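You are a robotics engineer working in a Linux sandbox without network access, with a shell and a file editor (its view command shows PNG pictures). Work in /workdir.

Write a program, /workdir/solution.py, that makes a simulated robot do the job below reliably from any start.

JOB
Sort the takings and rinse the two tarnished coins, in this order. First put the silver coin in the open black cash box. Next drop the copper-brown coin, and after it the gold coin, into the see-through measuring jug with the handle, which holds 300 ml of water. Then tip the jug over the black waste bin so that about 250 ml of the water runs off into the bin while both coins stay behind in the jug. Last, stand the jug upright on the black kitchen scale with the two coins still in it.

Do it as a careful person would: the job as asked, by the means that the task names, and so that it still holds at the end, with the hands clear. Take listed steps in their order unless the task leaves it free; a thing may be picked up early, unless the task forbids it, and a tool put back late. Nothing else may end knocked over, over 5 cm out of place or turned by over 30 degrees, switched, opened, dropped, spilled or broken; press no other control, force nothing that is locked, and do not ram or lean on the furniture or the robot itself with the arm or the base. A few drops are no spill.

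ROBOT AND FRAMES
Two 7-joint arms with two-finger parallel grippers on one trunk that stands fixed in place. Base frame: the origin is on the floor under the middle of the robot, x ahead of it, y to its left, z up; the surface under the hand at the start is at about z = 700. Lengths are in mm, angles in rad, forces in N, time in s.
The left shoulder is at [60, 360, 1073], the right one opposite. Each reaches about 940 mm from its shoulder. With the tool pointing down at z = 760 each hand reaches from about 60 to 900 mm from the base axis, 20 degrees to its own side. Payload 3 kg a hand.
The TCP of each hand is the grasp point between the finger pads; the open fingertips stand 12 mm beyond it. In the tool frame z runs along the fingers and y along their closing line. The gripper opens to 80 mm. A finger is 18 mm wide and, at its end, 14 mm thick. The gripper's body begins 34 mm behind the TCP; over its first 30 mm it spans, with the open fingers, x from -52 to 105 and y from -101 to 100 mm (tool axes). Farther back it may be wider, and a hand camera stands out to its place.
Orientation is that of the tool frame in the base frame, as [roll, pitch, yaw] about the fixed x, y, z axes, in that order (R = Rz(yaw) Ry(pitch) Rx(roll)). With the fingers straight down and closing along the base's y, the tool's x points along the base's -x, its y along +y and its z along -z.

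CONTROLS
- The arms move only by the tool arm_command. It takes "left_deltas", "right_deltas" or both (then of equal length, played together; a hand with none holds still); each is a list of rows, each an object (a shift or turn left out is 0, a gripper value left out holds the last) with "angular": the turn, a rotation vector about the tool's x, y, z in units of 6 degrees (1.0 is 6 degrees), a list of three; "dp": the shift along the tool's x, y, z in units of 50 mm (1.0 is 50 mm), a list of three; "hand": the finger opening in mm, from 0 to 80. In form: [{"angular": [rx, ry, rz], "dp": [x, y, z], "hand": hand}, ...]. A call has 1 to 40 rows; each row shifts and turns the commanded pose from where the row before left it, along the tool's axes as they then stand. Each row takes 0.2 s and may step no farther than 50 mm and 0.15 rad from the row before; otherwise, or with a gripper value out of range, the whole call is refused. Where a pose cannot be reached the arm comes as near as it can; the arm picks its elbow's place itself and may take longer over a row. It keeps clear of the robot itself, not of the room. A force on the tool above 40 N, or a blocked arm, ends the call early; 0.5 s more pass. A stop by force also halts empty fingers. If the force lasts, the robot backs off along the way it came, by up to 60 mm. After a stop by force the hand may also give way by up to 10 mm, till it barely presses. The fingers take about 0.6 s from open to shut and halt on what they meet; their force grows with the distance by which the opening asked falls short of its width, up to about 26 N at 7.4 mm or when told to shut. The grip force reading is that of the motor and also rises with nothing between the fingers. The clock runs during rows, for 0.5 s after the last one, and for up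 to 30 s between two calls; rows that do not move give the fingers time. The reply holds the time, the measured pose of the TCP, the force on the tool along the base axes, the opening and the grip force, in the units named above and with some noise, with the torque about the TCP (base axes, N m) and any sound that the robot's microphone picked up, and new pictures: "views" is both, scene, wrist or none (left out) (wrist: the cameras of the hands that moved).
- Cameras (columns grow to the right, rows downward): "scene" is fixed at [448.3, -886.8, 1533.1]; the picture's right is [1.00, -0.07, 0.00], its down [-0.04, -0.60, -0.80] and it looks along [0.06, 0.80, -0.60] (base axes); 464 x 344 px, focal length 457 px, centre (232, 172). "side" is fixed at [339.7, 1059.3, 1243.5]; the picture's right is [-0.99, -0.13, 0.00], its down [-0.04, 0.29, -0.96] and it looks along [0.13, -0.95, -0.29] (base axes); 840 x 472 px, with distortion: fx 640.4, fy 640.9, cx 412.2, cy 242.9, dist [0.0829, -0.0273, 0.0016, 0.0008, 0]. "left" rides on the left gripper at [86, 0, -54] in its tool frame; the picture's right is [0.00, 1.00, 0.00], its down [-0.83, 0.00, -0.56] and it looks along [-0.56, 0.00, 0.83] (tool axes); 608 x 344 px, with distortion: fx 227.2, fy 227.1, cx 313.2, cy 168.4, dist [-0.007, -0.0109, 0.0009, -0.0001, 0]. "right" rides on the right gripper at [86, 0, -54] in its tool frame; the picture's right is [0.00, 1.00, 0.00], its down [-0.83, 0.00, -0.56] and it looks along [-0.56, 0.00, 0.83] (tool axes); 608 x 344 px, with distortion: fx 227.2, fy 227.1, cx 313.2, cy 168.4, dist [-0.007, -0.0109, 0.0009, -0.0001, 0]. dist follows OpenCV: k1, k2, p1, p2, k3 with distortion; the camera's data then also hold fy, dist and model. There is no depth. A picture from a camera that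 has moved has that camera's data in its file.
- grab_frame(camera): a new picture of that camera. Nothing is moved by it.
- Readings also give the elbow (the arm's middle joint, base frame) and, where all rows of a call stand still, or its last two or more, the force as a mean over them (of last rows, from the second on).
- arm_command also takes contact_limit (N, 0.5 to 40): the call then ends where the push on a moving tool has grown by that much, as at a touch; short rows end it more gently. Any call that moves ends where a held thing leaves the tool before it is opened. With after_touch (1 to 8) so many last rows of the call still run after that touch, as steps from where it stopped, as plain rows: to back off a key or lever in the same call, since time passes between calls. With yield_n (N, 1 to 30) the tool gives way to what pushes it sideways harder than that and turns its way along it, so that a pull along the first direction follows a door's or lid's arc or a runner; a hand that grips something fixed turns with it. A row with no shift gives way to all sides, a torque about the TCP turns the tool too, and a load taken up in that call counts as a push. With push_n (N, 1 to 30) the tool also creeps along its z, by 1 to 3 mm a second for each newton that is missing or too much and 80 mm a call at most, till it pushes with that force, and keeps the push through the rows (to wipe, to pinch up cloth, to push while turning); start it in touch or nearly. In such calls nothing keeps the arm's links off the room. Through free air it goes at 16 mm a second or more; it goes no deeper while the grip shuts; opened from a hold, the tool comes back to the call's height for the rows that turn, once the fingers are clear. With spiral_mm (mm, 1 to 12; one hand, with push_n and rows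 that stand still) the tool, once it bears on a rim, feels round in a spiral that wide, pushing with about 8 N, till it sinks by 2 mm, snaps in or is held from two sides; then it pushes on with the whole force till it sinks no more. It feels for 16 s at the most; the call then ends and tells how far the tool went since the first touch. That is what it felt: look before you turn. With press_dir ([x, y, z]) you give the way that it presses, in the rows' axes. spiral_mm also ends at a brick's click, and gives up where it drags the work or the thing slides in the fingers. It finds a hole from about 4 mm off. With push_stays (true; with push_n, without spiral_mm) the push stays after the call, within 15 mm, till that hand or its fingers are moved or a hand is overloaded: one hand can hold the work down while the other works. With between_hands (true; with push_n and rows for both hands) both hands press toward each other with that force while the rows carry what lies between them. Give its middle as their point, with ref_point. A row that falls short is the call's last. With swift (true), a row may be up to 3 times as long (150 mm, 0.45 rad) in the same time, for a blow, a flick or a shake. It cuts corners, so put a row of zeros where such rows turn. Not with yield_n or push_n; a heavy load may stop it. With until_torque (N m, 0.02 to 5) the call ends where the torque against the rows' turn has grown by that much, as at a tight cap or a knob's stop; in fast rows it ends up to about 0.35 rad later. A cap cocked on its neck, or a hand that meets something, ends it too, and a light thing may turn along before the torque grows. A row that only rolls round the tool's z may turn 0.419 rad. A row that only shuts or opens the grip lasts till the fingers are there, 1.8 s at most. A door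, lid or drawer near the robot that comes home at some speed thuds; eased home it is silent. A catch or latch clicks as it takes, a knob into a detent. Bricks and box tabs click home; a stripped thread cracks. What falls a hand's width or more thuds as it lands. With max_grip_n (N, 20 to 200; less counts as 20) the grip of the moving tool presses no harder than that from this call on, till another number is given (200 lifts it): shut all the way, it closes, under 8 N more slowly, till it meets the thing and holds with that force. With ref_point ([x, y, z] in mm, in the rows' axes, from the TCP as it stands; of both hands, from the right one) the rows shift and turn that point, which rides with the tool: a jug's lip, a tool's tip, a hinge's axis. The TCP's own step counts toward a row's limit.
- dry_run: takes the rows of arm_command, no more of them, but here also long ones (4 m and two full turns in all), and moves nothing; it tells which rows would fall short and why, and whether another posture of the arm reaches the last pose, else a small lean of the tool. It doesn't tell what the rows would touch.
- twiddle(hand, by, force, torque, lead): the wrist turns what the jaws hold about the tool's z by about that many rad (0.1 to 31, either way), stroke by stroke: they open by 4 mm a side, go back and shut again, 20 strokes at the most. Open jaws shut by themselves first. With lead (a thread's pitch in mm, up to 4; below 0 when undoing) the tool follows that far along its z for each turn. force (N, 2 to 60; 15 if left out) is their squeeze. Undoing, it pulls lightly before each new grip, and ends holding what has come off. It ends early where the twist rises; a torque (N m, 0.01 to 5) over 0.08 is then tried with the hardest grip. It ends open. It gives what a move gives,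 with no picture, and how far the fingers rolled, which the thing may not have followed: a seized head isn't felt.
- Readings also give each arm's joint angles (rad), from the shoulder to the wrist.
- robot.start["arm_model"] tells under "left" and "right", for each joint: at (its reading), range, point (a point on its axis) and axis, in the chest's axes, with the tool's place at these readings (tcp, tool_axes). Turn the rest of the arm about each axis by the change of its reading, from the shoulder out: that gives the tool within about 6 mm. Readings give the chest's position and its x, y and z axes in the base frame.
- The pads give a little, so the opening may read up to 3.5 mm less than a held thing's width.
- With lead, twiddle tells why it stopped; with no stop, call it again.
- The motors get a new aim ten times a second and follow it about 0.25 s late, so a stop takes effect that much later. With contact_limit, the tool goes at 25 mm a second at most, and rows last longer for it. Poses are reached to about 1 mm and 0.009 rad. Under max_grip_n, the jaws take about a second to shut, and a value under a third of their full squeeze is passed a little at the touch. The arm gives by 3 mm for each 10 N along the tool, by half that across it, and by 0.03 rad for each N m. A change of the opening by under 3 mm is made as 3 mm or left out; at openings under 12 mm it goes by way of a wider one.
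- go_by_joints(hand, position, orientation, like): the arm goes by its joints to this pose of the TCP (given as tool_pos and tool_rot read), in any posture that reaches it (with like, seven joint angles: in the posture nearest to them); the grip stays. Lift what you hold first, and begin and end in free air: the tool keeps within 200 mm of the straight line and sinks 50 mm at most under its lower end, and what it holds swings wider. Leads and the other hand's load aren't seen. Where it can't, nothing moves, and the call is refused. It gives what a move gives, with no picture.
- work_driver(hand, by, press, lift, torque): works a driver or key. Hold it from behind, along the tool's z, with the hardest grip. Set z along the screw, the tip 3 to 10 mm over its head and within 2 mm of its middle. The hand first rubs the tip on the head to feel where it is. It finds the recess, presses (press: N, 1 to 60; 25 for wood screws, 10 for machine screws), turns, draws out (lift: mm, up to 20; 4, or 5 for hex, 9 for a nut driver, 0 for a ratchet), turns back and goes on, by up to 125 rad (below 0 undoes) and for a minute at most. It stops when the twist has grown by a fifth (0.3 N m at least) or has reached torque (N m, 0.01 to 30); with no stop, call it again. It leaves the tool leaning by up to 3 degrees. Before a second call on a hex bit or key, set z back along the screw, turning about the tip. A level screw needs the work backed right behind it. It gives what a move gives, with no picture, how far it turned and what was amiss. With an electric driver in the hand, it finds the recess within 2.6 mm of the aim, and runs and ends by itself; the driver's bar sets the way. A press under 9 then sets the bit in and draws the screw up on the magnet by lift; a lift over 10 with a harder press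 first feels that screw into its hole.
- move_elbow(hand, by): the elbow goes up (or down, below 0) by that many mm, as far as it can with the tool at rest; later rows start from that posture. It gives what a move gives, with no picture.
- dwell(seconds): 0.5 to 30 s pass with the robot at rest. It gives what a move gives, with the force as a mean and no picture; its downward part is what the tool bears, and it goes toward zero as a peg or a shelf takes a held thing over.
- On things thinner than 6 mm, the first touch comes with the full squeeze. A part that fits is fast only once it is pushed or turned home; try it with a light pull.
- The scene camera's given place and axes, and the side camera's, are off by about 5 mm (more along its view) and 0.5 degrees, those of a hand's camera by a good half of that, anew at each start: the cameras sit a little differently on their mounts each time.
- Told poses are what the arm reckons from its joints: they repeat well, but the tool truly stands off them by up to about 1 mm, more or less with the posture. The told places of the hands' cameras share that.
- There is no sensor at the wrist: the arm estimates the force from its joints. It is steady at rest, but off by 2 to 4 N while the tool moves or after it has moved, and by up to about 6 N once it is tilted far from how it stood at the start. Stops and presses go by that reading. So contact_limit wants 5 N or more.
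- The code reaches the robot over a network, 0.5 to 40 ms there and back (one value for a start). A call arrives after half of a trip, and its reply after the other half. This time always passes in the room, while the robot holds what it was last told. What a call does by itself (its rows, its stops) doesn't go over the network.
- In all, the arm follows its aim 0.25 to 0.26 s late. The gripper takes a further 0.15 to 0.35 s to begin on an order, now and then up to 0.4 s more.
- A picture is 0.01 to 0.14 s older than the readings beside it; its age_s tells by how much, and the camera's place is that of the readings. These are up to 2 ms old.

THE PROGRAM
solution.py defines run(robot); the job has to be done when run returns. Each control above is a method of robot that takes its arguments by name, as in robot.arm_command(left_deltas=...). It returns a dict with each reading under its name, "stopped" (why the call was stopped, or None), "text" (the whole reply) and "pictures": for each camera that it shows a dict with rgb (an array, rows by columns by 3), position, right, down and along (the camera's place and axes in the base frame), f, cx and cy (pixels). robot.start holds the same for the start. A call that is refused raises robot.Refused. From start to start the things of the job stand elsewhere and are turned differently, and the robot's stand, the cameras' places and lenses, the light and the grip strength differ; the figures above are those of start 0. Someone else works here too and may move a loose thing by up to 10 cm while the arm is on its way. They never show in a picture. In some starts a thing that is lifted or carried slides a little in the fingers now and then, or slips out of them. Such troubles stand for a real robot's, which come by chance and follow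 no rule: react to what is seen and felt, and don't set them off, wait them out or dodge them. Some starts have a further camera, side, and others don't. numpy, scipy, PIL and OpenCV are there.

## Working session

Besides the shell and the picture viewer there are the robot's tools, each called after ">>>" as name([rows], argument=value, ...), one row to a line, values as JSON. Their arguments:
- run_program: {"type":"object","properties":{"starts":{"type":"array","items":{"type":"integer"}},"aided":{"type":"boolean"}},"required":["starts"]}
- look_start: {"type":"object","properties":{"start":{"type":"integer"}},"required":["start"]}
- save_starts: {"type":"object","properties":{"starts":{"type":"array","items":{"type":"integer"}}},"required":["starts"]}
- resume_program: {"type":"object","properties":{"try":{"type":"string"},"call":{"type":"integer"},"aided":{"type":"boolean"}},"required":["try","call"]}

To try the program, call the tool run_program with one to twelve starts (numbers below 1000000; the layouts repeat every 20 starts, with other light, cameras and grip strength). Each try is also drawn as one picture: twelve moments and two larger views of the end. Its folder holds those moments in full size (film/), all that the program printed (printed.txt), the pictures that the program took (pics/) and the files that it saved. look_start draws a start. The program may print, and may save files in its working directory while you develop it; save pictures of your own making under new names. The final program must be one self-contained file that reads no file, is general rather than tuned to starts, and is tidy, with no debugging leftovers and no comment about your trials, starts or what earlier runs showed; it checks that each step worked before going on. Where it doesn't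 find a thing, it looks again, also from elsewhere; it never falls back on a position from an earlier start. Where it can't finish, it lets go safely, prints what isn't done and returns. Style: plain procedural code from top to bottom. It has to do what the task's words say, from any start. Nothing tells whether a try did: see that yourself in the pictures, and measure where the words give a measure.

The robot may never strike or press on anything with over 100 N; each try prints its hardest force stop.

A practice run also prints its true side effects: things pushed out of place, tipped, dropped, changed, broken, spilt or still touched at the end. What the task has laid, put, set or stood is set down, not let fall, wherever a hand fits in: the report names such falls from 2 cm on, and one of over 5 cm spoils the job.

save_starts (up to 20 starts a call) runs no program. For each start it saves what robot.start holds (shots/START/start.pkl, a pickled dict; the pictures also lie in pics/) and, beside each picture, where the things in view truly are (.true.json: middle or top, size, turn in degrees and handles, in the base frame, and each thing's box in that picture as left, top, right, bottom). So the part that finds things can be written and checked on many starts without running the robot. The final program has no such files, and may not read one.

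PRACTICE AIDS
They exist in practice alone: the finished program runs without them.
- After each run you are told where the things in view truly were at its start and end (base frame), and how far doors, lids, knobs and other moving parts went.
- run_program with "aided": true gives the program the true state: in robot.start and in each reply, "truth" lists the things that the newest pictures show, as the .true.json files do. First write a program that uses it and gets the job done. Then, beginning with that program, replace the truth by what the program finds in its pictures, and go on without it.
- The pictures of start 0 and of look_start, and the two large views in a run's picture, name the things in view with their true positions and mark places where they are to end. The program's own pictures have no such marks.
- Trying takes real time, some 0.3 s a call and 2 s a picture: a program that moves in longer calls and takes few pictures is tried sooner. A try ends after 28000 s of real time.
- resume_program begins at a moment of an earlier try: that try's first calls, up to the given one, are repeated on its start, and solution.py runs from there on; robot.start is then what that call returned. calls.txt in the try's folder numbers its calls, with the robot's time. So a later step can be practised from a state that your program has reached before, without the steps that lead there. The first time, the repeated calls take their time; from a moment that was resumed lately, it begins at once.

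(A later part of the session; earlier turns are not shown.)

>>> run_program(starts=[120,121,122,123,124,125,126,127,128,129,130,131])

```text
start 120: the program ran to its end; ended at 211 s after 134 calls; force stops 0; side effects: none; picture: runs/032_start120/film.png
truly, at the start (base frame, mm): coin middle [390.0, -129.0, 701.0], turned -98.0 degrees; cash box middle [773.0, -312.0, 726.0], turned -177.0 degrees; coin middle [405.0, -250.0, 701.0], turned -90.0 degrees; measuring jug middle [520.0, -50.0, 772.0], turned 130.0 degrees; coin middle [405.0, 150.0, 701.0], turned -90.0 degrees; waste bin middle [510.0, 350.0, 835.0], turned -90.0 degrees; kitchen scale pan top [778.0, 80.0, 718.0], turned -90.0 degrees
truly, at the end (base frame, mm): coin middle [774.0, -298.0, 705.0], turned 136.0 degrees; cash box middle [773.0, -312.0, 727.0], turned -177.0 degrees; coin middle [768.0, 50.0, 723.0], turned -111.0 degrees; measuring jug middle [786.0, 96.0, 790.0], turned 69.0 degrees; coin middle [779.0, 47.0, 725.0], turned -21.0 degrees; waste bin middle [510.0, 350.0, 835.0], turned -90.0 degrees; kitchen scale pan top [778.0, 80.0, 718.0], turned -90.0 degrees
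truly, parts that move: cash box lid turns from 0 (shut) to 105 (open) degrees: 105 at the start, 105 to 105 on the way, 105 at the end; kitchen scale tare button slides from 0 (shut) to 2 (open) mm: -0 at the start, -0 to -0 on the way, -0 at the end; cash box key turns from 0 (shut) to 90 (open) degrees: 0 at the start, 0 to 0 on the way, 0 at the end; cupboard door turns from 0 (shut) to 110 (open) degrees: 0 at the start, 0 to 0 on the way, 0 at the end; mailer lid turns from 0 (shut) to 125 (open) degrees: -0 at the start, -0 to -0 on the way, -0 at the end; equals key slides from 0 (shut) to 2 (open) mm: -0 at the start, -0 to -0 on the way, -0 at the end; plus key slides from 0 (shut) to 2 (open) mm: -0 at the start, -0 to -0 on the way, -0 at the end; minus key slides from 0 (shut) to 2 (open) mm: -0 at the start, -0 to -0 on the way, -0 at the end
Done: the silver coin into the cash box
Done: the copper coin into the jug
Done: the gold coin into the jug
Done: pouring the water off
Done: the jug onto the scale

start 121: the program ran to its end; ended at 198 s after 132 calls; force stops 0; side effects: none; picture: runs/032_start121/film.png
truly, at the start (base frame, mm): coin middle [401.0, 26.0, 701.0], turned -22.0 degrees; cash box middle [540.0, -311.0, 726.0], turned -35.0 degrees; coin middle [322.0, -39.0, 701.0], turned -135.0 degrees; measuring jug middle [522.0, -9.0, 772.0], turned 48.0 degrees; coin middle [605.0, 244.0, 701.0], turned -135.0 degrees; waste bin middle [820.0, 311.0, 835.0], turned -135.0 degrees; kitchen scale pan top [819.0, -69.0, 718.0], turned -135.0 degrees; cash box lid middle [616.0, -205.0, 834.0], turned to 105.0 degrees (shut 0.0, open 105.0)
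truly, at the end (base frame, mm): coin middle [538.0, -317.0, 705.0], turned 23.0 degrees; cash box middle [540.0, -311.0, 727.0], turned -35.0 degrees; coin middle [841.0, -97.0, 723.0], turned -110.0 degrees; measuring jug middle [805.0, -66.0, 790.0], turned 151.0 degrees; coin middle [852.0, -75.0, 723.0], turned 36.0 degrees; waste bin middle [820.0, 311.0, 835.0], turned -135.0 degrees; kitchen scale pan top [819.0, -69.0, 718.0], turned -135.0 degrees
truly, parts that move: cash box lid turns from 0 (shut) to 105 (open) degrees: 105 at the start, 105 to 105 on the way, 105 at the end; glass cleaner trigger turns from 0 (shut) to 20 (open) degrees: -0 at the start, -0 to -0 on the way, -0 at the end; kitchen scale tare button slides from 0 (shut) to 2 (open) mm: -0 at the start, -0 to -0 on the way, -0 at the end; cash box key turns from 0 (shut) to 90 (open) degrees: 0 at the start, 0 to 0 on the way, 0 at the end; cupboard door turns from 0 (shut) to 110 (open) degrees: 0 at the start, 0 to 0 on the way, 0 at the end; mailer lid turns from 0 (shut) to 125 (open) degrees: -0 at the start, -0 to -0 on the way, -0 at the end; equals key slides from 0 (shut) to 2 (open) mm: -0 at the start, -0 to -0 on the way, -0 at the end; plus key slides from 0 (shut) to 2 (open) mm: -0 at the start, -0 to -0 on the way, -0 at the end
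Done: the silver coin into the cash box
Done: the copper coin into the jug
Done: the gold coin into the jug
Done: pouring the water off
Done: the jug onto the scale

start 122: the program ran to its end; ended at 231 s after 150 calls; force stops 0; side effects: none; picture: runs/032_start122/film.png
truly, at the start (base frame, mm): coin middle [449.0, 88.0, 701.0], turned -135.0 degrees; cash box middle [595.0, -269.0, 726.0], turned 144.0 degrees; coin middle [420.0, 54.0, 701.0], turned 37.0 degrees; measuring jug middle [561.0, 37.0, 772.0], turned -35.0 degrees; coin middle [656.0, 313.0, 701.0], turned -118.0 degrees; waste bin middle [891.0, 382.0, 835.0], turned -135.0 degrees; kitchen scale pan top [890.0, 2.0, 718.0], turned -135.0 degrees
truly, at the end (base frame, mm): coin middle [607.0, -251.0, 705.0], turned 142.0 degrees; cash box middle [595.0, -269.0, 727.0], turned 144.0 degrees; coin middle [904.0, 19.0, 723.0], turned -74.0 degrees; measuring jug middle [865.0, -8.0, 790.0], turned -160.0 degrees; coin middle [914.0, -3.0, 723.0], turned 149.0 degrees; waste bin middle [891.0, 382.0, 835.0], turned -135.0 degrees; kitchen scale pan top [890.0, 2.0, 718.0], turned -135.0 degrees
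truly, parts that move: cash box lid turns from 0 (shut) to 105 (open) degrees: 105 at the start, 105 to 105 on the way, 105 at the end; cash box key turns from 0 (shut) to 90 (open) degrees: 0 at the start, 0 to 0 on the way, 0 at the end; kitchen scale tare button slides from 0 (shut) to 2 (open) mm: -0 at the start, -0 to -0 on the way, -0 at the end; cupboard door turns from 0 (shut) to 110 (open) degrees: 0 at the start, 0 to 0 on the way, 0 at the end; mailer lid turns from 0 (shut) to 125 (open) degrees: -0 at the start, -0 to -0 on the way, -0 at the end; equals key slides from 0 (shut) to 2 (open) mm: -0 at the start, -0 to -0 on the way, -0 at the end; plus key slides from 0 (shut) to 2 (open) mm: -0 at the start, -0 to -0 on the way, -0 at the end; minus key slides from 0 (shut) to 2 (open) mm: -0 at the start, -0 to -0 on the way, -0 at the end
Done: the silver coin into the cash box
Done: the copper coin into the jug
Done: the gold coin into the jug
Done: pouring the water off
Done: the jug onto the scale

start 123: the program ran to its end; ended at 199 s after 135 calls; force stops 0; side effects: none; picture: runs/032_start123/film.png
truly, at the start (base frame, mm): coin middle [461.0, 153.0, 701.0], turned -164.0 degrees; cash box middle [570.0, -250.0, 726.0], turned -46.0 degrees; coin middle [392.0, 81.0, 701.0], turned 65.0 degrees; measuring jug middle [594.0, 114.0, 772.0], turned 46.0 degrees; coin middle [640.0, 350.0, 701.0], turned -135.0 degrees; waste bin middle [856.0, 417.0, 835.0], turned -135.0 degrees; kitchen scale pan top [854.0, 37.0, 718.0], turned -135.0 degrees
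truly, at the end (base frame, mm): coin middle [562.0, -262.0, 705.0], turned -127.0 degrees; cash box middle [570.0, -250.0, 727.0], turned -46.0 degrees; coin middle [870.0, 6.0, 723.0], turned 154.0 degrees; measuring jug middle [841.0, 45.0, 790.0], turned 139.0 degrees; coin middle [878.0, 13.0, 725.0], turned 31.0 degrees; waste bin middle [856.0, 417.0, 835.0], turned -135.0 degrees; kitchen scale pan top [854.0, 37.0, 718.0], turned -135.0 degrees
truly, parts that move: cash box lid turns from 0 (shut) to 105 (open) degrees: 105 at the start, 105 to 105 on the way, 105 at the end; glass cleaner trigger turns from 0 (shut) to 20 (open) degrees: -0 at the start, -0 to -0 on the way, -0 at the end; kitchen scale tare button slides from 0 (shut) to 2 (open) mm: -0 at the start, -0 to -0 on the way, -0 at the end; cupboard door turns from 0 (shut) to 110 (open) degrees: 0 at the start, 0 to 0 on the way, 0 at the end; cash box key turns from 0 (shut) to 90 (open) degrees: 0 at the start, 0 to 0 on the way, 0 at the end; mailer lid turns from 0 (shut) to 125 (open) degrees: -0 at the start, -0 to -0 on the way, -0 at the end; top drawer slides from 0 (shut) to 380 (open) mm: 0 at the start, 0 to 0 on the way, 0 at the end; zero key slides from 0 (shut) to 2 (open) mm: -0 at the start, -0 to -0 on the way, -0 at the end
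Done: the silver coin into the cash box
Done: the copper coin into the jug
Done: the gold coin into the jug
Done: pouring the water off
Done: the jug onto the scale

start 124: the program ran to its end; ended at 227 s after 152 calls; force stops 0; side effects: none; picture: runs/032_start124/film.png
truly, at the start (base frame, mm): coin middle [447.0, 167.0, 701.0], turned -174.0 degrees; cash box middle [602.0, -239.0, 726.0], turned -23.0 degrees; coin middle [334.0, 40.0, 701.0], turned 114.0 degrees; measuring jug middle [560.0, 107.0, 772.0], turned 134.0 degrees; coin middle [640.0, 350.0, 701.0], turned -135.0 degrees; waste bin middle [856.0, 417.0, 835.0], turned -135.0 degrees; kitchen scale pan top [854.0, 37.0, 718.0], turned -135.0 degrees
truly, at the end (base frame, mm): coin middle [598.0, -255.0, 705.0], turned -11.0 degrees; cash box middle [602.0, -239.0, 727.0], turned -23.0 degrees; coin middle [866.0, 7.0, 723.0], turned -147.0 degrees; measuring jug middle [847.0, 51.0, 790.0], turned 120.0 degrees; coin middle [885.0, 22.0, 723.0], turned -105.0 degrees; waste bin middle [856.0, 417.0, 835.0], turned -135.0 degrees; kitchen scale pan top [854.0, 37.0, 718.0], turned -135.0 degrees
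truly, parts that move: cash box lid turns from 0 (shut) to 105 (open) degrees: 105 at the start, 105 to 105 on the way, 105 at the end; glass cleaner trigger turns from 0 (shut) to 20 (open) degrees: -0 at the start, -0 to -0 on the way, -0 at the end; kitchen scale tare button slides from 0 (shut) to 2 (open) mm: -0 at the start, -0 to -0 on the way, -0 at the end; cupboard door turns from 0 (shut) to 110 (open) degrees: 0 at the start, 0 to 0 on the way, 0 at the end; cash box key turns from 0 (shut) to 90 (open) degrees: 0 at the start, 0 to 0 on the way, 0 at the end; mailer lid turns from 0 (shut) to 125 (open) degrees: -0 at the start, -0 to -0 on the way, -0 at the end; equals key slides from 0 (shut) to 2 (open) mm: -0 at the start, -0 to -0 on the way, -0 at the end; point key slides from 0 (shut) to 2 (open) mm: -0 at the start, -0 to -0 on the way, -0 at the end
Done: the silver coin into the cash box
Done: the copper coin into the jug
Done: the gold coin into the jug
Done: pouring the water off
Done: the jug onto the scale

start 125: the program ran to its end; ended at 299 s after 201 calls; force stops 0; side effects: none; picture: runs/032_start125/film.png
truly, at the start (base frame, mm): coin middle [394.0, 26.0, 701.0], turned 121.0 degrees; cash box middle [520.0, -336.0, 726.0], turned 149.0 degrees; coin middle [338.0, -25.0, 701.0], turned -80.0 degrees; measuring jug middle [538.0, 17.0, 772.0], turned -51.0 degrees; coin middle [605.0, 244.0, 701.0], turned -135.0 degrees; waste bin middle [820.0, 311.0, 835.0], turned -135.0 degrees; kitchen scale pan top [819.0, -69.0, 718.0], turned -135.0 degrees
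truly, at the end (base frame, mm): coin middle [462.0, -301.0, 705.0], turned 44.0 degrees; cash box middle [520.0, -336.0, 727.0], turned 149.0 degrees; coin middle [849.0, -70.0, 723.0], turned 102.0 degrees; measuring jug middle [807.0, -58.0, 790.0], turned 147.0 degrees; coin middle [847.0, -78.0, 725.0], turned 79.0 degrees; waste bin middle [820.0, 311.0, 835.0], turned -135.0 degrees; kitchen scale pan top [819.0, -69.0, 718.0], turned -135.0 degrees
truly, parts that move: glass cleaner trigger turns from 0 (shut) to 20 (open) degrees: -0 at the start, -0 to -0 on the way, -0 at the end; kitchen scale tare button slides from 0 (shut) to 2 (open) mm: -0 at the start, -0 to -0 on the way, -0 at the end; cash box key turns from 0 (shut) to 90 (open) degrees: 0 at the start, 0 to 0 on the way, 0 at the end; cupboard door turns from 0 (shut) to 110 (open) degrees: 0 at the start, 0 to 0 on the way, 0 at the end; cash box lid turns from 0 (shut) to 105 (open) degrees: 105 at the start, 105 to 105 on the way, 105 at the end; mailer lid turns from 0 (shut) to 125 (open) degrees: -0 at the start, -0 to -0 on the way, -0 at the end; equals key slides from 0 (shut) to 2 (open) mm: -0 at the start, -0 to -0 on the way, -0 at the end; plus key slides from 0 (shut) to 2 (open) mm: -0 at the start, -0 to -0 on the way, -0 at the end
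Done: the silver coin into the cash box
Done: the copper coin into the jug
Done: the gold coin into the jug
Done: pouring the water off
Done: the jug onto the scale

start 126: the program ran to its end; ended at 239 s after 155 calls; force stops 0; side effects: none; picture: runs/032_start126/film.png
truly, at the start (base frame, mm): coin middle [447.0, -190.0, 701.0], turned 32.0 degrees; cash box middle [803.0, -319.0, 726.0], turned 9.0 degrees; coin middle [455.0, -300.0, 701.0], turned -90.0 degrees; measuring jug middle [553.0, -127.0, 772.0], turned -65.0 degrees; coin middle [455.0, 100.0, 701.0], turned -90.0 degrees; waste bin middle [560.0, 300.0, 835.0], turned -90.0 degrees; kitchen scale pan top [828.0, 30.0, 718.0], turned -90.0 degrees
truly, at the end (base frame, mm): coin middle [811.0, -351.0, 705.0], turned 123.0 degrees; cash box middle [803.0, -319.0, 727.0], turned 9.0 degrees; coin middle [853.0, 9.0, 723.0], turned 172.0 degrees; measuring jug middle [824.0, 46.0, 790.0], turned 117.0 degrees; coin middle [831.0, -2.0, 723.0], turned 122.0 degrees; waste bin middle [560.0, 300.0, 835.0], turned -90.0 degrees; kitchen scale pan top [828.0, 30.0, 718.0], turned -90.0 degrees
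truly, parts that move: cash box lid turns from 0 (shut) to 105 (open) degrees: 105 at the start, 105 to 105 on the way, 105 at the end; kitchen scale tare button slides from 0 (shut) to 2 (open) mm: -0 at the start, -0 to -0 on the way, -0 at the end; cupboard door turns from 0 (shut) to 110 (open) degrees: 0 at the start, 0 to 0 on the way, 0 at the end; cash box key turns from 0 (shut) to 90 (open) degrees: 0 at the start, 0 to 0 on the way, 0 at the end; mailer lid turns from 0 (shut) to 125 (open) degrees: -0 at the start, -0 to -0 on the way, -0 at the end; equals key slides from 0 (shut) to 2 (open) mm: -0 at the start, -0 to -0 on the way, -0 at the end; plus key slides from 0 (shut) to 2 (open) mm: -0 at the start, -0 to -0 on the way, -0 at the end; minus key slides from 0 (shut) to 2 (open) mm: -0 at the start, -0 to -0 on the way, -0 at the end
Done: the silver coin into the cash box
Done: the copper coin into the jug
Done: the gold coin into the jug
Done: pouring the water off
Done: the jug onto the scale

start 127: the program ran to its end; ended at 273 s after 170 calls; force stops 0; side effects: none; picture: runs/032_start127/film.png
truly, at the start (base frame, mm): coin middle [378.0, 18.0, 701.0], turned -135.0 degrees; cash box middle [566.0, -332.0, 726.0], turned 135.0 degrees; coin middle [324.0, -52.0, 701.0], turned -156.0 degrees; measuring jug middle [528.0, -8.0, 772.0], turned -9.0 degrees; coin middle [605.0, 244.0, 701.0], turned -135.0 degrees; waste bin middle [820.0, 311.0, 835.0], turned -135.0 degrees; kitchen scale pan top [819.0, -69.0, 718.0], turned -135.0 degrees
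truly, at the end (base frame, mm): coin middle [579.0, -321.0, 705.0], turned -178.0 degrees; cash box middle [566.0, -332.0, 727.0], turned 135.0 degrees; coin middle [851.0, -76.0, 723.0], turned -19.0 degrees; measuring jug middle [807.0, -58.0, 790.0], turned 140.0 degrees; coin middle [838.0, -96.0, 723.0], turned 74.0 degrees; waste bin middle [820.0, 311.0, 835.0], turned -135.0 degrees; kitchen scale pan top [819.0, -69.0, 718.0], turned -135.0 degrees
truly, parts that move: cash box lid turns from 0 (shut) to 105 (open) degrees: 105 at the start, 105 to 105 on the way, 105 at the end; glass cleaner trigger turns from 0 (shut) to 20 (open) degrees: -0 at the start, -0 to -0 on the way, -0 at the end; kitchen scale tare button slides from 0 (shut) to 2 (open) mm: -0 at the start, -0 to -0 on the way, -0 at the end; cash box key turns from 0 (shut) to 90 (open) degrees: 0 at the start, 0 to 0 on the way, 0 at the end; cupboard door turns from 0 (shut) to 110 (open) degrees: 0 at the start, 0 to 0 on the way, 0 at the end; mailer lid turns from 0 (shut) to 125 (open) degrees: -0 at the start, -0 to -0 on the way, -0 at the end; equals key slides from 0 (shut) to 2 (open) mm: -0 at the start, -0 to -0 on the way, -0 at the end; plus key slides from 0 (shut) to 2 (open) mm: -0 at the start, -0 to -0 on the way, -0 at the end
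Done: the silver coin into the cash box
Done: the copper coin into the jug
Done: the gold coin into the jug
Done: pouring the water off
Done: the jug onto the scale

start 128: the program ran to its end; ended at 404 s after 173 calls; force stops 0; side effects: none; picture: runs/032_start128/film.png
truly, at the start (base frame, mm): coin middle [394.0, -138.0, 701.0], turned 13.0 degrees; cash box middle [661.0, -253.0, 726.0], turned 180.0 degrees; coin middle [405.0, -250.0, 701.0], turned -90.0 degrees; measuring jug middle [530.0, -49.0, 772.0], turned 65.0 degrees; coin middle [405.0, 150.0, 701.0], turned -90.0 degrees; waste bin middle [510.0, 350.0, 835.0], turned -90.0 degrees; kitchen scale pan top [778.0, 80.0, 718.0], turned -90.0 degrees
truly, at the end (base frame, mm): coin middle [593.0, -216.0, 705.0], turned -108.0 degrees; cash box middle [661.0, -253.0, 727.0], turned 180.0 degrees; coin middle [525.0, -168.0, 701.0], turned 107.0 degrees; measuring jug middle [530.0, -49.0, 772.0], turned 65.0 degrees; coin middle [405.0, 150.0, 701.0], turned -90.0 degrees; waste bin middle [510.0, 350.0, 835.0], turned -90.0 degrees; kitchen scale pan top [778.0, 80.0, 718.0], turned -90.0 degrees
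truly, parts that move: cash box lid turns from 0 (shut) to 105 (open) degrees: 105 at the start, 105 to 105 on the way, 105 at the end; cash box key turns from 0 (shut) to 90 (open) degrees: 0 at the start, 0 to 0 on the way, 0 at the end; kitchen scale tare button slides from 0 (shut) to 2 (open) mm: -0 at the start, -0 to -0 on the way, -0 at the end; cupboard door turns from 0 (shut) to 110 (open) degrees: 0 at the start, 0 to 0 on the way, 0 at the end; mailer lid turns from 0 (shut) to 125 (open) degrees: -0 at the start, -0 to -0 on the way, -0 at the end; equals key slides from 0 (shut) to 2 (open) mm: -0 at the start, -0 to -0 on the way, -0 at the end; plus key slides from 0 (shut) to 2 (open) mm: -0 at the start, -0 to -0 on the way, -0 at the end; minus key slides from 0 (shut) to 2 (open) mm: -0 at the start, -0 to -0 on the way, -0 at the end
Done: the silver coin into the cash box
Held up: the copper coin slipped out of the fingers and is not to be seen.
Held up: these were not found: copper.
Held up: these were not found: copper.
Held up: these were not found: copper.
Not done: the copper coin into the jug; the gold coin into the jug; pouring the water off; the jug onto the scale

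start 129: the program ran to its end; ended at 208 s after 142 calls; force stops 0; side effects: none; picture: runs/032_start129/film.png
truly, at the start (base frame, mm): coin middle [378.0, 18.0, 701.0], turned -135.0 degrees; cash box middle [566.0, -318.0, 726.0], turned -53.0 degrees; coin middle [305.0, -76.0, 701.0], turned -163.0 degrees; measuring jug middle [494.0, -24.0, 772.0], turned 15.0 degrees; coin middle [594.0, 239.0, 701.0], turned 152.0 degrees; waste bin middle [820.0, 311.0, 835.0], turned -135.0 degrees; kitchen scale pan top [819.0, -69.0, 718.0], turned -135.0 degrees
truly, at the end (base frame, mm): coin middle [550.0, -333.0, 705.0], turned -88.0 degrees; cash box middle [566.0, -318.0, 727.0], turned -53.0 degrees; coin middle [834.0, -96.0, 723.0], turned -29.0 degrees; measuring jug middle [807.0, -61.0, 790.0], turned 129.0 degrees; coin middle [830.0, -99.0, 725.0], turned -54.0 degrees; waste bin middle [820.0, 311.0, 835.0], turned -135.0 degrees; kitchen scale pan top [819.0, -69.0, 718.0], turned -135.0 degrees
truly, parts that move: cash box lid turns from 0 (shut) to 105 (open) degrees: 105 at the start, 105 to 105 on the way, 105 at the end; glass cleaner trigger turns from 0 (shut) to 20 (open) degrees: -0 at the start, -0 to -0 on the way, -0 at the end; kitchen scale tare button slides from 0 (shut) to 2 (open) mm: -0 at the start, -0 to -0 on the way, -0 at the end; cash box key turns from 0 (shut) to 90 (open) degrees: 0 at the start, 0 to 0 on the way, 0 at the end; cupboard door turns from 0 (shut) to 110 (open) degrees: 0 at the start, 0 to 0 on the way, 0 at the end; mailer lid turns from 0 (shut) to 125 (open) degrees: -0 at the start, -0 to -0 on the way, -0 at the end; equals key slides from 0 (shut) to 2 (open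) mm: -0 at the start, -0 to -0 on the way, -0 at the end; plus key slides from 0 (shut) to 2 (open) mm: -0 at the start, -0 to -0 on the way, -0 at the end
Done: the silver coin into the cash box
Done: the copper coin into the jug
Done: the gold coin into the jug
Done: pouring the water off
Done: the jug onto the scale

start 130: the program ran to its end; ended at 225 s after 140 calls; force stops 0; side effects: none; picture: runs/032_start130/film.png
truly, at the start (base frame, mm): coin middle [410.0, -107.0, 701.0], turned 115.0 degrees; cash box middle [730.0, -303.0, 726.0], turned 31.0 degrees; coin middle [411.0, -187.0, 701.0], turned -161.0 degrees; measuring jug middle [520.0, -65.0, 772.0], turned -90.0 degrees; coin middle [405.0, 150.0, 701.0], turned -90.0 degrees; waste bin middle [510.0, 350.0, 835.0], turned -90.0 degrees; kitchen scale pan top [778.0, 80.0, 718.0], turned -90.0 degrees
truly, at the end (base frame, mm): coin middle [746.0, -331.0, 705.0], turned -26.0 degrees; cash box middle [730.0, -303.0, 727.0], turned 31.0 degrees; coin middle [759.0, 63.0, 723.0], turned 104.0 degrees; measuring jug middle [787.0, 100.0, 790.0], turned 83.0 degrees; coin middle [781.0, 50.0, 723.0], turned -122.0 degrees; waste bin middle [510.0, 350.0, 835.0], turned -90.0 degrees; kitchen scale pan top [778.0, 80.0, 718.0], turned -90.0 degrees
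truly, parts that move: cash box lid turns from 0 (shut) to 105 (open) degrees: 105 at the start, 105 to 105 on the way, 105 at the end; kitchen scale tare button slides from 0 (shut) to 2 (open) mm: -0 at the start, -0 to -0 on the way, -0 at the end; cupboard door turns from 0 (shut) to 110 (open) degrees: 0 at the start, 0 to 0 on the way, 0 at the end; cash box key turns from 0 (shut) to 90 (open) degrees: 0 at the start, 0 to 0 on the way, 0 at the end; glass cleaner trigger turns from 0 (shut) to 20 (open) degrees: -0 at the start, -0 to -0 on the way, -0 at the end; mailer lid turns from 0 (shut) to 125 (open) degrees: -0 at the start, -0 to -0 on the way, -0 at the end; equals key slides from 0 (shut) to 2 (open) mm: -0 at the start, -0 to -0 on the way, -0 at the end; plus key slides from 0 (shut) to 2 (open) mm: -0 at the start, -0 to -0 on the way, -0 at the end
Done: the silver coin into the cash box
Done: the copper coin into the jug
Done: the gold coin into the jug
Done: pouring the water off
Done: the jug onto the scale

start 131: the program ran to its end; ended at 391 s after 172 calls; force stops 0; side effects: none; picture: runs/032_start131/film.png
truly, at the start (base frame, mm): coin middle [453.0, 79.0, 701.0], turned 109.0 degrees; cash box middle [547.0, -349.0, 726.0], turned 131.0 degrees; coin middle [369.0, 1.0, 701.0], turned 126.0 degrees; measuring jug middle [534.0, 11.0, 772.0], turned -135.0 degrees; coin middle [605.0, 244.0, 701.0], turned -135.0 degrees; waste bin middle [820.0, 311.0, 835.0], turned -135.0 degrees; kitchen scale pan top [819.0, -69.0, 718.0], turned -135.0 degrees
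truly, at the end (base frame, mm): coin middle [562.0, -327.0, 705.0], turned 16.0 degrees; cash box middle [547.0, -349.0, 727.0], turned 131.0 degrees; coin middle [403.0, -65.0, 713.0], turned 51.0 degrees; measuring jug middle [534.0, 11.0, 772.0], turned -135.0 degrees; coin middle [605.0, 244.0, 701.0], turned -135.0 degrees; waste bin middle [820.0, 311.0, 835.0], turned -135.0 degrees; kitchen scale pan top [819.0, -69.0, 718.0], turned -135.0 degrees
truly, parts that move: glass cleaner trigger turns from 0 (shut) to 20 (open) degrees: -0 at the start, -0 to -0 on the way, -0 at the end; kitchen scale tare button slides from 0 (shut) to 2 (open) mm: -0 at the start, -0 to -0 on the way, -0 at the end; cash box key turns from 0 (shut) to 90 (open) degrees: 0 at the start, 0 to 0 on the way, 0 at the end; cupboard door turns from 0 (shut) to 110 (open) degrees: 0 at the start, 0 to 0 on the way, 0 at the end; cash box lid turns from 0 (shut) to 105 (open) degrees: 105 at the start, 105 to 105 on the way, 105 at the end; mailer lid turns from 0 (shut) to 125 (open) degrees: -0 at the start, -0 to -0 on the way, -0 at the end
Done: the silver coin into the cash box
Held up: the copper coin slipped out of the fingers and is not to be seen.
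Held up: these were not found: copper.
Held up: these were not found: copper.
Held up: these were not found: copper.
Not done: the copper coin into the jug; the gold coin into the jug; pouring the water off; the jug onto the scale
```

```bash
cd /workdir; ls runs/032_start128/pics | grep png | tr '\n' ' '; echo; ls runs/032_start131/pics | grep png | tr '\n' ' '; echo; cat dev/mont.py dev/sl.py dev/hook_log.py dev/hook_sight.py dev/mkres.sh dev/sub.py
```

```text
000_left.png 000_right.png 000_scene.png 000_side.png 001_scene.png 002_left.png 003_right.png 007_left.png 009_left.png 013_right.png 016_right.png 022_scene.png 023_left.png 024_right.png 026_left.png 028_left.png 040_scene.png 041_left.png 042_right.png 049_left.png 055_scene.png 056_left.png 057_right.png 059_left.png 061_left.png 073_left.png 075_left.png 078_left.png 080_left.png 083_left.png 085_scene.png 086_left.png 087_right.png 089_left.png 091_left.png 095_right.png 097_right.png 101_left.png 103_left.png 107_right.png 109_right.png 113_left.png 115_left.png 119_right.png 123_right.png 124_scene.png 125_left.png 126_right.png 129_left.png 131_left.png 135_right.png 137_right.png 141_left.png 144_left.png 148_right.png 150_right.png 154_left.png 157_left.png 161_right.png 164_right.png 165_scene.png 166_left.png 167_right.png 170_left.png 172_left.png 175_right.png 178_right.png 181_left.png 183_left.png 187_right.png 189_right.png 193_left.png 196_left.png 199_right.png 203_right.png 
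000_left.png 000_right.png 000_scene.png 000_side.png 001_scene.png 002_left.png 003_right.png 007_left.png 009_left.png 013_right.png 016_right.png 020_scene.png 021_left.png 022_right.png 024_right.png 026_right.png 035_scene.png 036_left.png 037_right.png 044_right.png 048_scene.png 049_left.png 050_right.png 052_right.png 054_right.png 069_right.png 071_right.png 074_right.png 076_right.png 079_right.png 081_scene.png 082_left.png 083_right.png 087_left.png 089_left.png 093_right.png 095_right.png 099_left.png 101_left.png 105_right.png 107_right.png 111_left.png 115_left.png 118_right.png 122_right.png 123_scene.png 124_left.png 125_right.png 128_left.png 130_left.png 134_right.png 136_right.png 140_left.png 142_left.png 145_right.png 148_right.png 152_left.png 155_left.png 159_right.png 162_right.png 163_scene.png 164_left.png 165_right.png 168_left.png 170_left.png 173_right.png 176_right.png 179_left.png 182_left.png 185_right.png 187_right.png 191_left.png 194_left.png 197_right.png 201_right.png 
import sys,cv2,numpy as np
def mont(files,out,n=2,s=1.0,lab=True):
    ims=[cv2.imread(f) if isinstance(f,str) else f for f in files]
    ims=[cv2.resize(i,None,fx=s,fy=s,interpolation=cv2.INTER_CUBIC if s>1 else cv2.INTER_AREA) for i in ims]
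    H=max(i.shape[0] for i in ims);W=max(i.shape[1] for i in ims);o=[]
    for f,i in zip(files,ims):
        a=np.zeros((H,W,3),np.uint8);a[:i.shape[0],:i.shape[1]]=i
        if lab and isinstance(f,str): cv2.putText(a,f.split('/')[-1][:-4],(4,14),0,0.5,(0,255,255),1)
        o.append(a)
    while len(o)%n:o.append(np.zeros_like(o[0]))
    cv2.imwrite(out,np.vstack([np.hstack(o[j:j+n]) for j in range(0,len(o),n)]))
if __name__=='__main__':
    mont(sys.argv[4:],sys.argv[1],int(sys.argv[2]),float(sys.argv[3]))
import sys,time,glob,os; sys.path.insert(0,'/workdir/dev')
from lk import *
from mont import mont
for f in ('p1_head.py','p2_motion.py','p3_sight.py','p4_plan.py','p5_job.py'): exec(compile(open('/workdir/dev/'+f).read(),f,'exec'))
RUNS=sorted(p.split('/')[-2] for p in glob.glob('/workdir/runs/*/looks.pkl'))
NEW=[r for r in RUNS if r>='011']
def st(L):
    w=state(L); w.setdefault('pad_errors',{h:[] for h in HANDS}); w.setdefault('coins',[c for c in COIN_WIDTH if c in w['things']])
    w.setdefault('scene_error',(np.zeros(3),np.eye(3))); w.setdefault('held',None); w.setdefault('lain',[]); w.setdefault('coin',None)
    return w
def views(L,only=None,w=None):
    w=w or st(L)
    return [make_view(w,c,p) for c,p in pics(L).items() if c!='side' and (only is None or c in only)]
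def draw(v,items,s=1,gamma=0.8,mask=True):
    im=np.clip((v['rgb'][:,:,::-1]/255)**gamma*255,0,255)
    if mask: im=im*(0.6+0.4*v['free'][...,None])
    im=cv2.resize(np.uint8(im),None,fx=s,fy=s,interpolation=cv2.INTER_CUBIC)
    for parts,frame,col in items:
        vv=dict(v,free=np.ones_like(v['free']))
        _,px,n=outline(vv,parts,frame,4)
        for p,q in zip(px,n):
            cv2.circle(im,np.int32(np.round((p+0.5)*s-0.5)),1 if s>1.5 else 0,col,-1)
    return im
def crop(v,im,X,half,s):
    c=np.int32(project(v,np.array(X,float))[0]*s); h=int(half*s)
    im=cv2.copyMakeBorder(im,h,h,h,h,cv2.BORDER_CONSTANT); c=np.clip(c,0,np.array(im.shape[1::-1])-2*h)
    return im[c[1]:c[1]+2*h,c[0]:c[0]+2*h]
np.set_printoptions(precision=2,suppress=True,linewidth=200)


# ======================= DEV LOGGING
import pickle
DEV = {'truth': {}, 'raw': {}, 'log': [], 'txt': open('trace.txt', 'w'), 'n': 0}
def T(*a):
    print(*a, file=DEV['txt'], flush=True)
def note_truth(reply, w):
    tr = reply.get('truth')
    if not tr: return
    tr = tr['things'] if isinstance(tr, dict) else tr
    for t in tr:
        n = t['name']; yaw = np.radians(t.get('yaw', 0)); k = None
        if n == 'coin':
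            k = {21: 'silver', 26: 'copper', 23: 'gold'}[int(round(max(t['size'][:2])))]; v = np.array([*t['centre'][:2], 0.])
        elif n == 'measuring jug':
            k = 'jug'; v = np.array([t['centre'][0] - 14.2 * np.cos(yaw), t['centre'][1] - 14.2 * np.sin(yaw), yaw])
        elif n == 'waste bin': k = 'bin'; v = np.array([*t['centre'][:2], 0.])
        elif n == 'cash box': k = 'box'; v = np.array([*t['centre'][:2], yaw])
        elif n == 'kitchen scale pan': k = 'scale'; v = np.array([*t['top'][:2], yaw])
        if k:
            old = DEV['truth'].get(k)
            if old is not None and np.linalg.norm(old[:2] - v[:2]) > 2.5:
                T('   TRUTH', k, 'moved', np.round(old[:2]), '->', np.round(v[:2]), t.get('centre'), t.get('yaw'), t.get('tilt'))
            DEV['truth'][k] = v; DEV['raw'][k] = dict(t, when=w['now']['time_s'])
_call = call
def call(w, control, **arguments):
    reply = _call(w, control, **arguments)
    note_truth(reply, w); DEV['n'] += 1
    if control != 'grab_frame':
        import inspect
        who = '<'.join(f.function for f in inspect.stack(0)[1:5])
        h = arguments.get('hand') or next((k[:-7] for k in arguments if k.endswith('_deltas')), None)
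        n = w['now']
        if h: T(DEV['n'], n['time_s'], who, h, len(arguments.get(h + '_deltas', [])), n[h + '_tool_pos'], n[h + '_tool_rot'], 'F', n[h + '_ft_force'], 'w', n[h + '_grip_width'], 'q', np.round(n[h + '_joint angles'], 2).tolist(), reply['stopped'] or '', [l for l in reply['text'].split('\n') if 'sound' in l.lower()] or '')
    return reply
def log_look(w, tag, hand, name, pictures, result=None):
    pics = {c: dict(p, rgb=cv2.imencode('.png', p['rgb'])[1]) for c, p in pictures.items()}
    now = {k: v for k, v in w['now'].items() if k not in ('pictures', 'text', 'truth')}
    state = {k: v for k, v in w.items() if k not in ('robot', 'now')}
    with open('looks.pkl', 'ab') as f:
        pickle.dump(dict(tag=tag, hand=hand, name=name, pictures=pics, now=now, state=state, truth=DEV['truth'], raw=DEV['raw'], result=result), f)


# ======================= DEV SIGHT HOOKS
import inspect
def take_views(w, cameras):
    pics = {c: call(w, 'grab_frame', camera=c)['pictures'][c] for c in cameras}
    fr = inspect.stack(0)[1].frame
    log_look(w, fr.f_code.co_name, fr.f_locals.get('hand') or inspect.stack(0)[2].frame.f_locals.get('hand'), fr.f_locals.get('name'), pics)
    return [make_view(w, c, p) for c, p in pics.items()]
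def err(w, n):
    t = DEV['truth'].get(n)
    if t is None or n not in w['things']: return n + '?'
    p = w['things'][n]; e = np.linalg.norm(p[:2] - t[:2]); y = 0 if n in COIN_WIDTH or n == 'bin' else np.degrees(wrap(p[2] - t[2]))
    return '%s e%.1f y%.0f%s' % (n, e, y, ' BAD' if e > 15 or abs(y) > 10 else '')
_find_all, _check_place, _check_grip, _coin_arrived = find_all, check_place, check_grip, coin_arrived
def find_all(w, views):
    r = _find_all(w, views); T('  SURVEY missing', r, [err(w, n) for n in w['things']], {n: np.round(p, 2).tolist() for n, p in w['things'].items()}); return r
def check_place(w, name, *a):
    r = _check_place(w, name, *a); T('  check', name, round(r, 1), err(w, name)); return r
def check_grip(w):
    r = _check_grip(w); t = DEV['raw'].get('jug')
    if r:
        base, axes = jug_frame(w)
        T('  grip', np.round(w['held'][1][0] - JUG_GRIP, 1), 'centre', np.round(base + axes @ [14.2, 0, 72.5]), 'yaw %.0f tilt %.1f' % (np.degrees(bearing(axes[:, 0])), np.degrees(np.arccos(min(1, axes[2, 2])))), 'true', t and (t['centre'], t['yaw'], t['tilt']))
    else: T('  grip LOST')
    return r
def coin_arrived(w, hand, name, vessel, released):
    n0 = DEV['n']; r = _coin_arrived(w, hand, name, vessel, released); t = DEV['raw'].get(name)
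    T('  arrived', name, 'released', released, '->', r, 'calls', DEV['n'] - n0, t and t['centre'], '' if r else err(w, name)); return r
_plan_pinch = plan_pinch
def plan_pinch(w, name, vessel, misses):
    r = _plan_pinch(w, name, vessel, misses); T('  PINCH', name, np.round(w['things'][name]), round(r[0], 2), r[1], np.round(r[2], 2)); return r
#!/bin/bash
# mkres.sh "python code run on w before the first survey" [nsteps to skip] [last step]
cd /workdir/dev; ./build.sh log
cat >> ../solution.py <<EOF

_survey = survey
def survey(w):
    if not DEV.get('began'):
        DEV['began'] = 1
        steps = inspect.stack(0)[1].frame.f_locals['steps']
        steps[:] = steps[${2:-0}:${3:-5}]
        $1
    _survey(w)
_slide_coin = slide_coin
def slide_coin(w, name, hand, slant, goal):
    T('  SLIDE', name, hand, slant, w['things'][name], goal); _slide_coin(w, name, hand, slant, goal); T('  SLID to', w['things'][name])
EOF
def sub(f,a,b):
    s=open(f).read(); assert s.count(a)==1,(f,a,s.count(a)); open(f,'w').write(s.replace(a,b))
```

View /workdir/runs/032_start128/film.png

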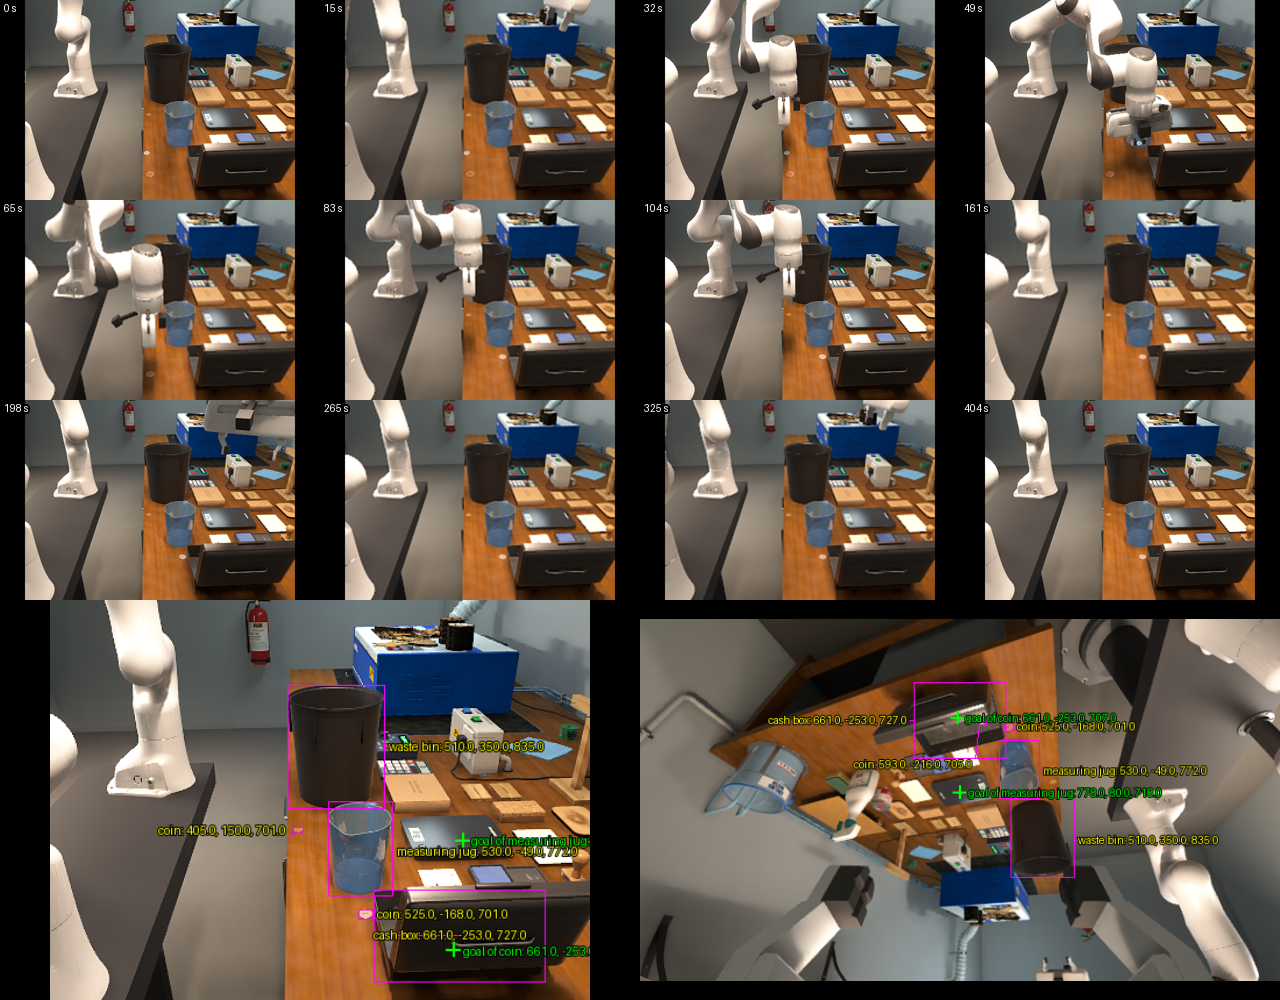

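View /workdir/runs/032_start131/film.png

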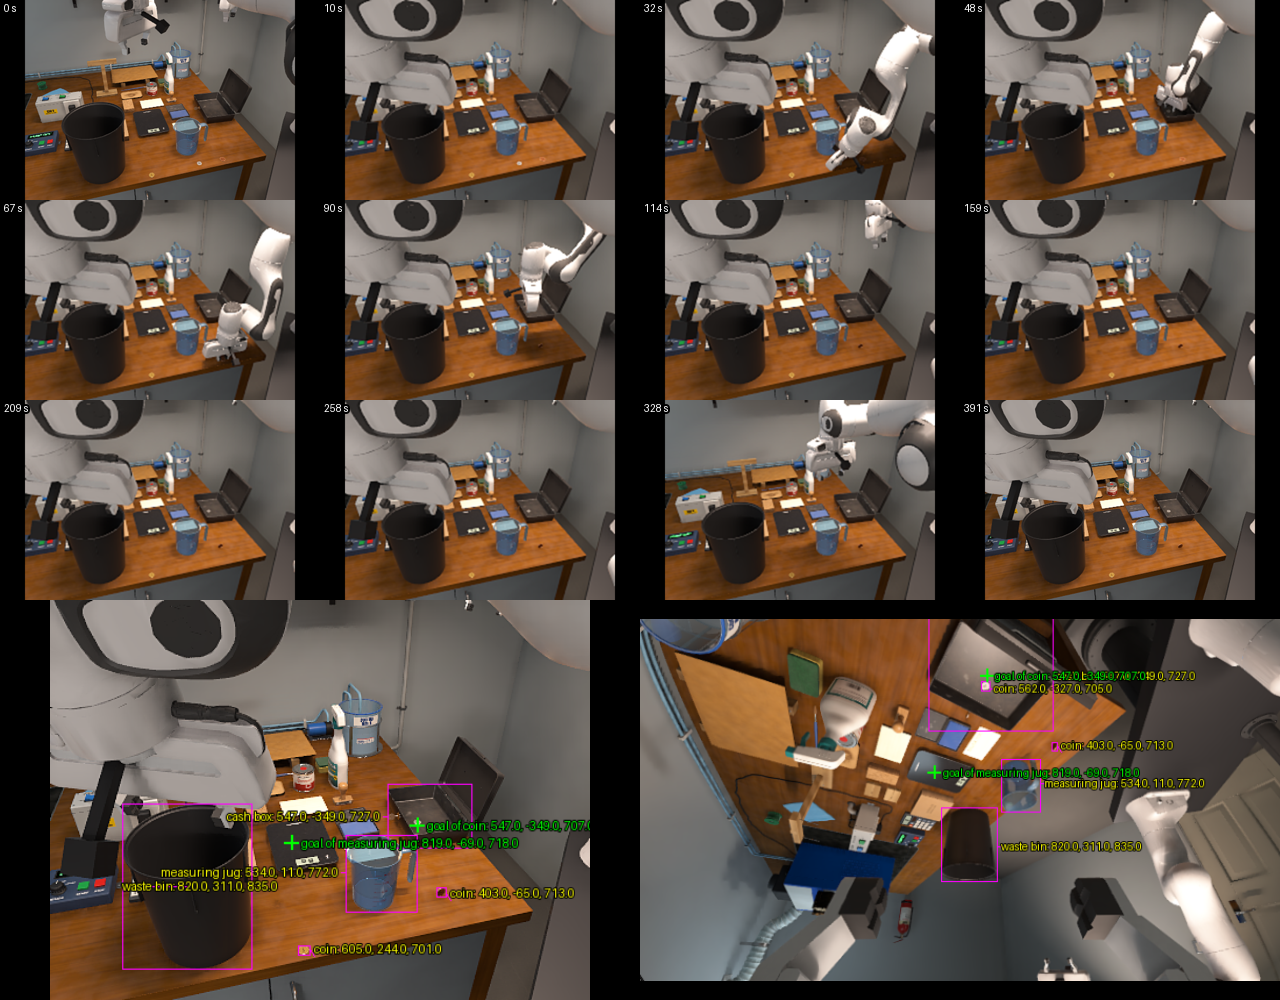

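```bash
cd /workdir; cat dev/lk.py; cat runs/032_start128/pics/073_left.json; echo; d=runs/032_start128/pics; python3 dev/mont.py v/a.png 2 1 $d/061_left.png $d/073_left.png $d/075_left.png $d/078_left.png $d/080_left.png $d/083_left.png; d=runs/032_start131/pics; python3 dev/mont.py v/b.png 2 1 $d/054_right.png $d/069_right.png $d/071_right.png $d/074_right.png $d/076_right.png $d/079_right.png; sed -n 45,75p runs/032_start128/calls.txt | tr '\n' ';'; echo; sed -n 42,72p runs/032_start131/calls.txt | tr '\n' ';'
```

```text
import pickle,cv2,numpy as np,glob,sys
def looks(run):
    out=[]
    with open(f'/workdir/runs/{run}/looks.pkl','rb') as f:
        while True:
            try: out.append(pickle.load(f))
            except EOFError: break
    return out
def pics(L):
    return {c:dict(p,rgb=cv2.imdecode(p['rgb'],1)) for c,p in L['pictures'].items()}
def state(L):
    import copy
    w=copy.deepcopy(L['state']); w['now']=dict(L['now']); w['robot']=None; return w
{"position": [326.1, -107.8, 984.9], "right": [0.003, 1.0, -0.0037], "down": [0.8252, -0.0003, 0.5649], "along": [0.5649, -0.0047, -0.8252], "f": 227.2, "cx": 313.2, "cy": 168.4, "fy": 227.1, "dist": [-0.007, -0.0109, 0.0009, -0.0001, 0], "model": "radial", "age_s": 0.11}
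45 65.5 s grab_frame;46 65.5 s grab_frame;47 66.9 s arm_command;48 66.9 s grab_frame;49 68.9 s arm_command;50 68.9 s grab_frame;51 70.8 s arm_command;52 73.1 s arm_command;53 74.2 s arm_command;54 75.5 s arm_command;55 76.8 s arm_command;56 79.5 s arm_command;57 80.8 s arm_command;58 82.9 s arm_command;59 82.9 s grab_frame;60 85.2 s arm_command;61 85.2 s grab_frame;62 92.3 s arm_command;63 92.3 s grab_frame;64 94.6 s arm_command;65 94.6 s grab_frame;66 101.8 s arm_command;67 101.8 s grab_frame;68 103.5 s arm_command;69 103.5 s grab_frame;70 103.6 s grab_frame;71 103.6 s grab_frame;72 106.6 s arm_command;73 106.6 s grab_frame;74 108.9 s arm_command;75 108.9 s grab_frame;
42 56.4 s grab_frame;43 57.9 s arm_command;44 57.9 s grab_frame;45 59.9 s arm_command;46 59.9 s grab_frame;47 61.7 s arm_command;48 62.4 s arm_command;49 63.1 s arm_command;50 65.5 s arm_command;51 67.1 s arm_command;52 68.4 s arm_command;53 69.7 s arm_command;54 72.1 s arm_command;55 73.2 s arm_command;56 78.3 s arm_command;57 78.3 s grab_frame;58 82.6 s arm_command;59 82.6 s grab_frame;60 89.7 s arm_command;61 89.7 s grab_frame;62 93.5 s arm_command;63 93.6 s grab_frame;64 96.1 s arm_command;65 96.1 s grab_frame;66 97.6 s arm_command;67 97.6 s grab_frame;68 97.7 s grab_frame;69 97.7 s grab_frame;70 101.4 s arm_command;71 104.8 s arm_command;72 104.8 s grab_frame;
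```

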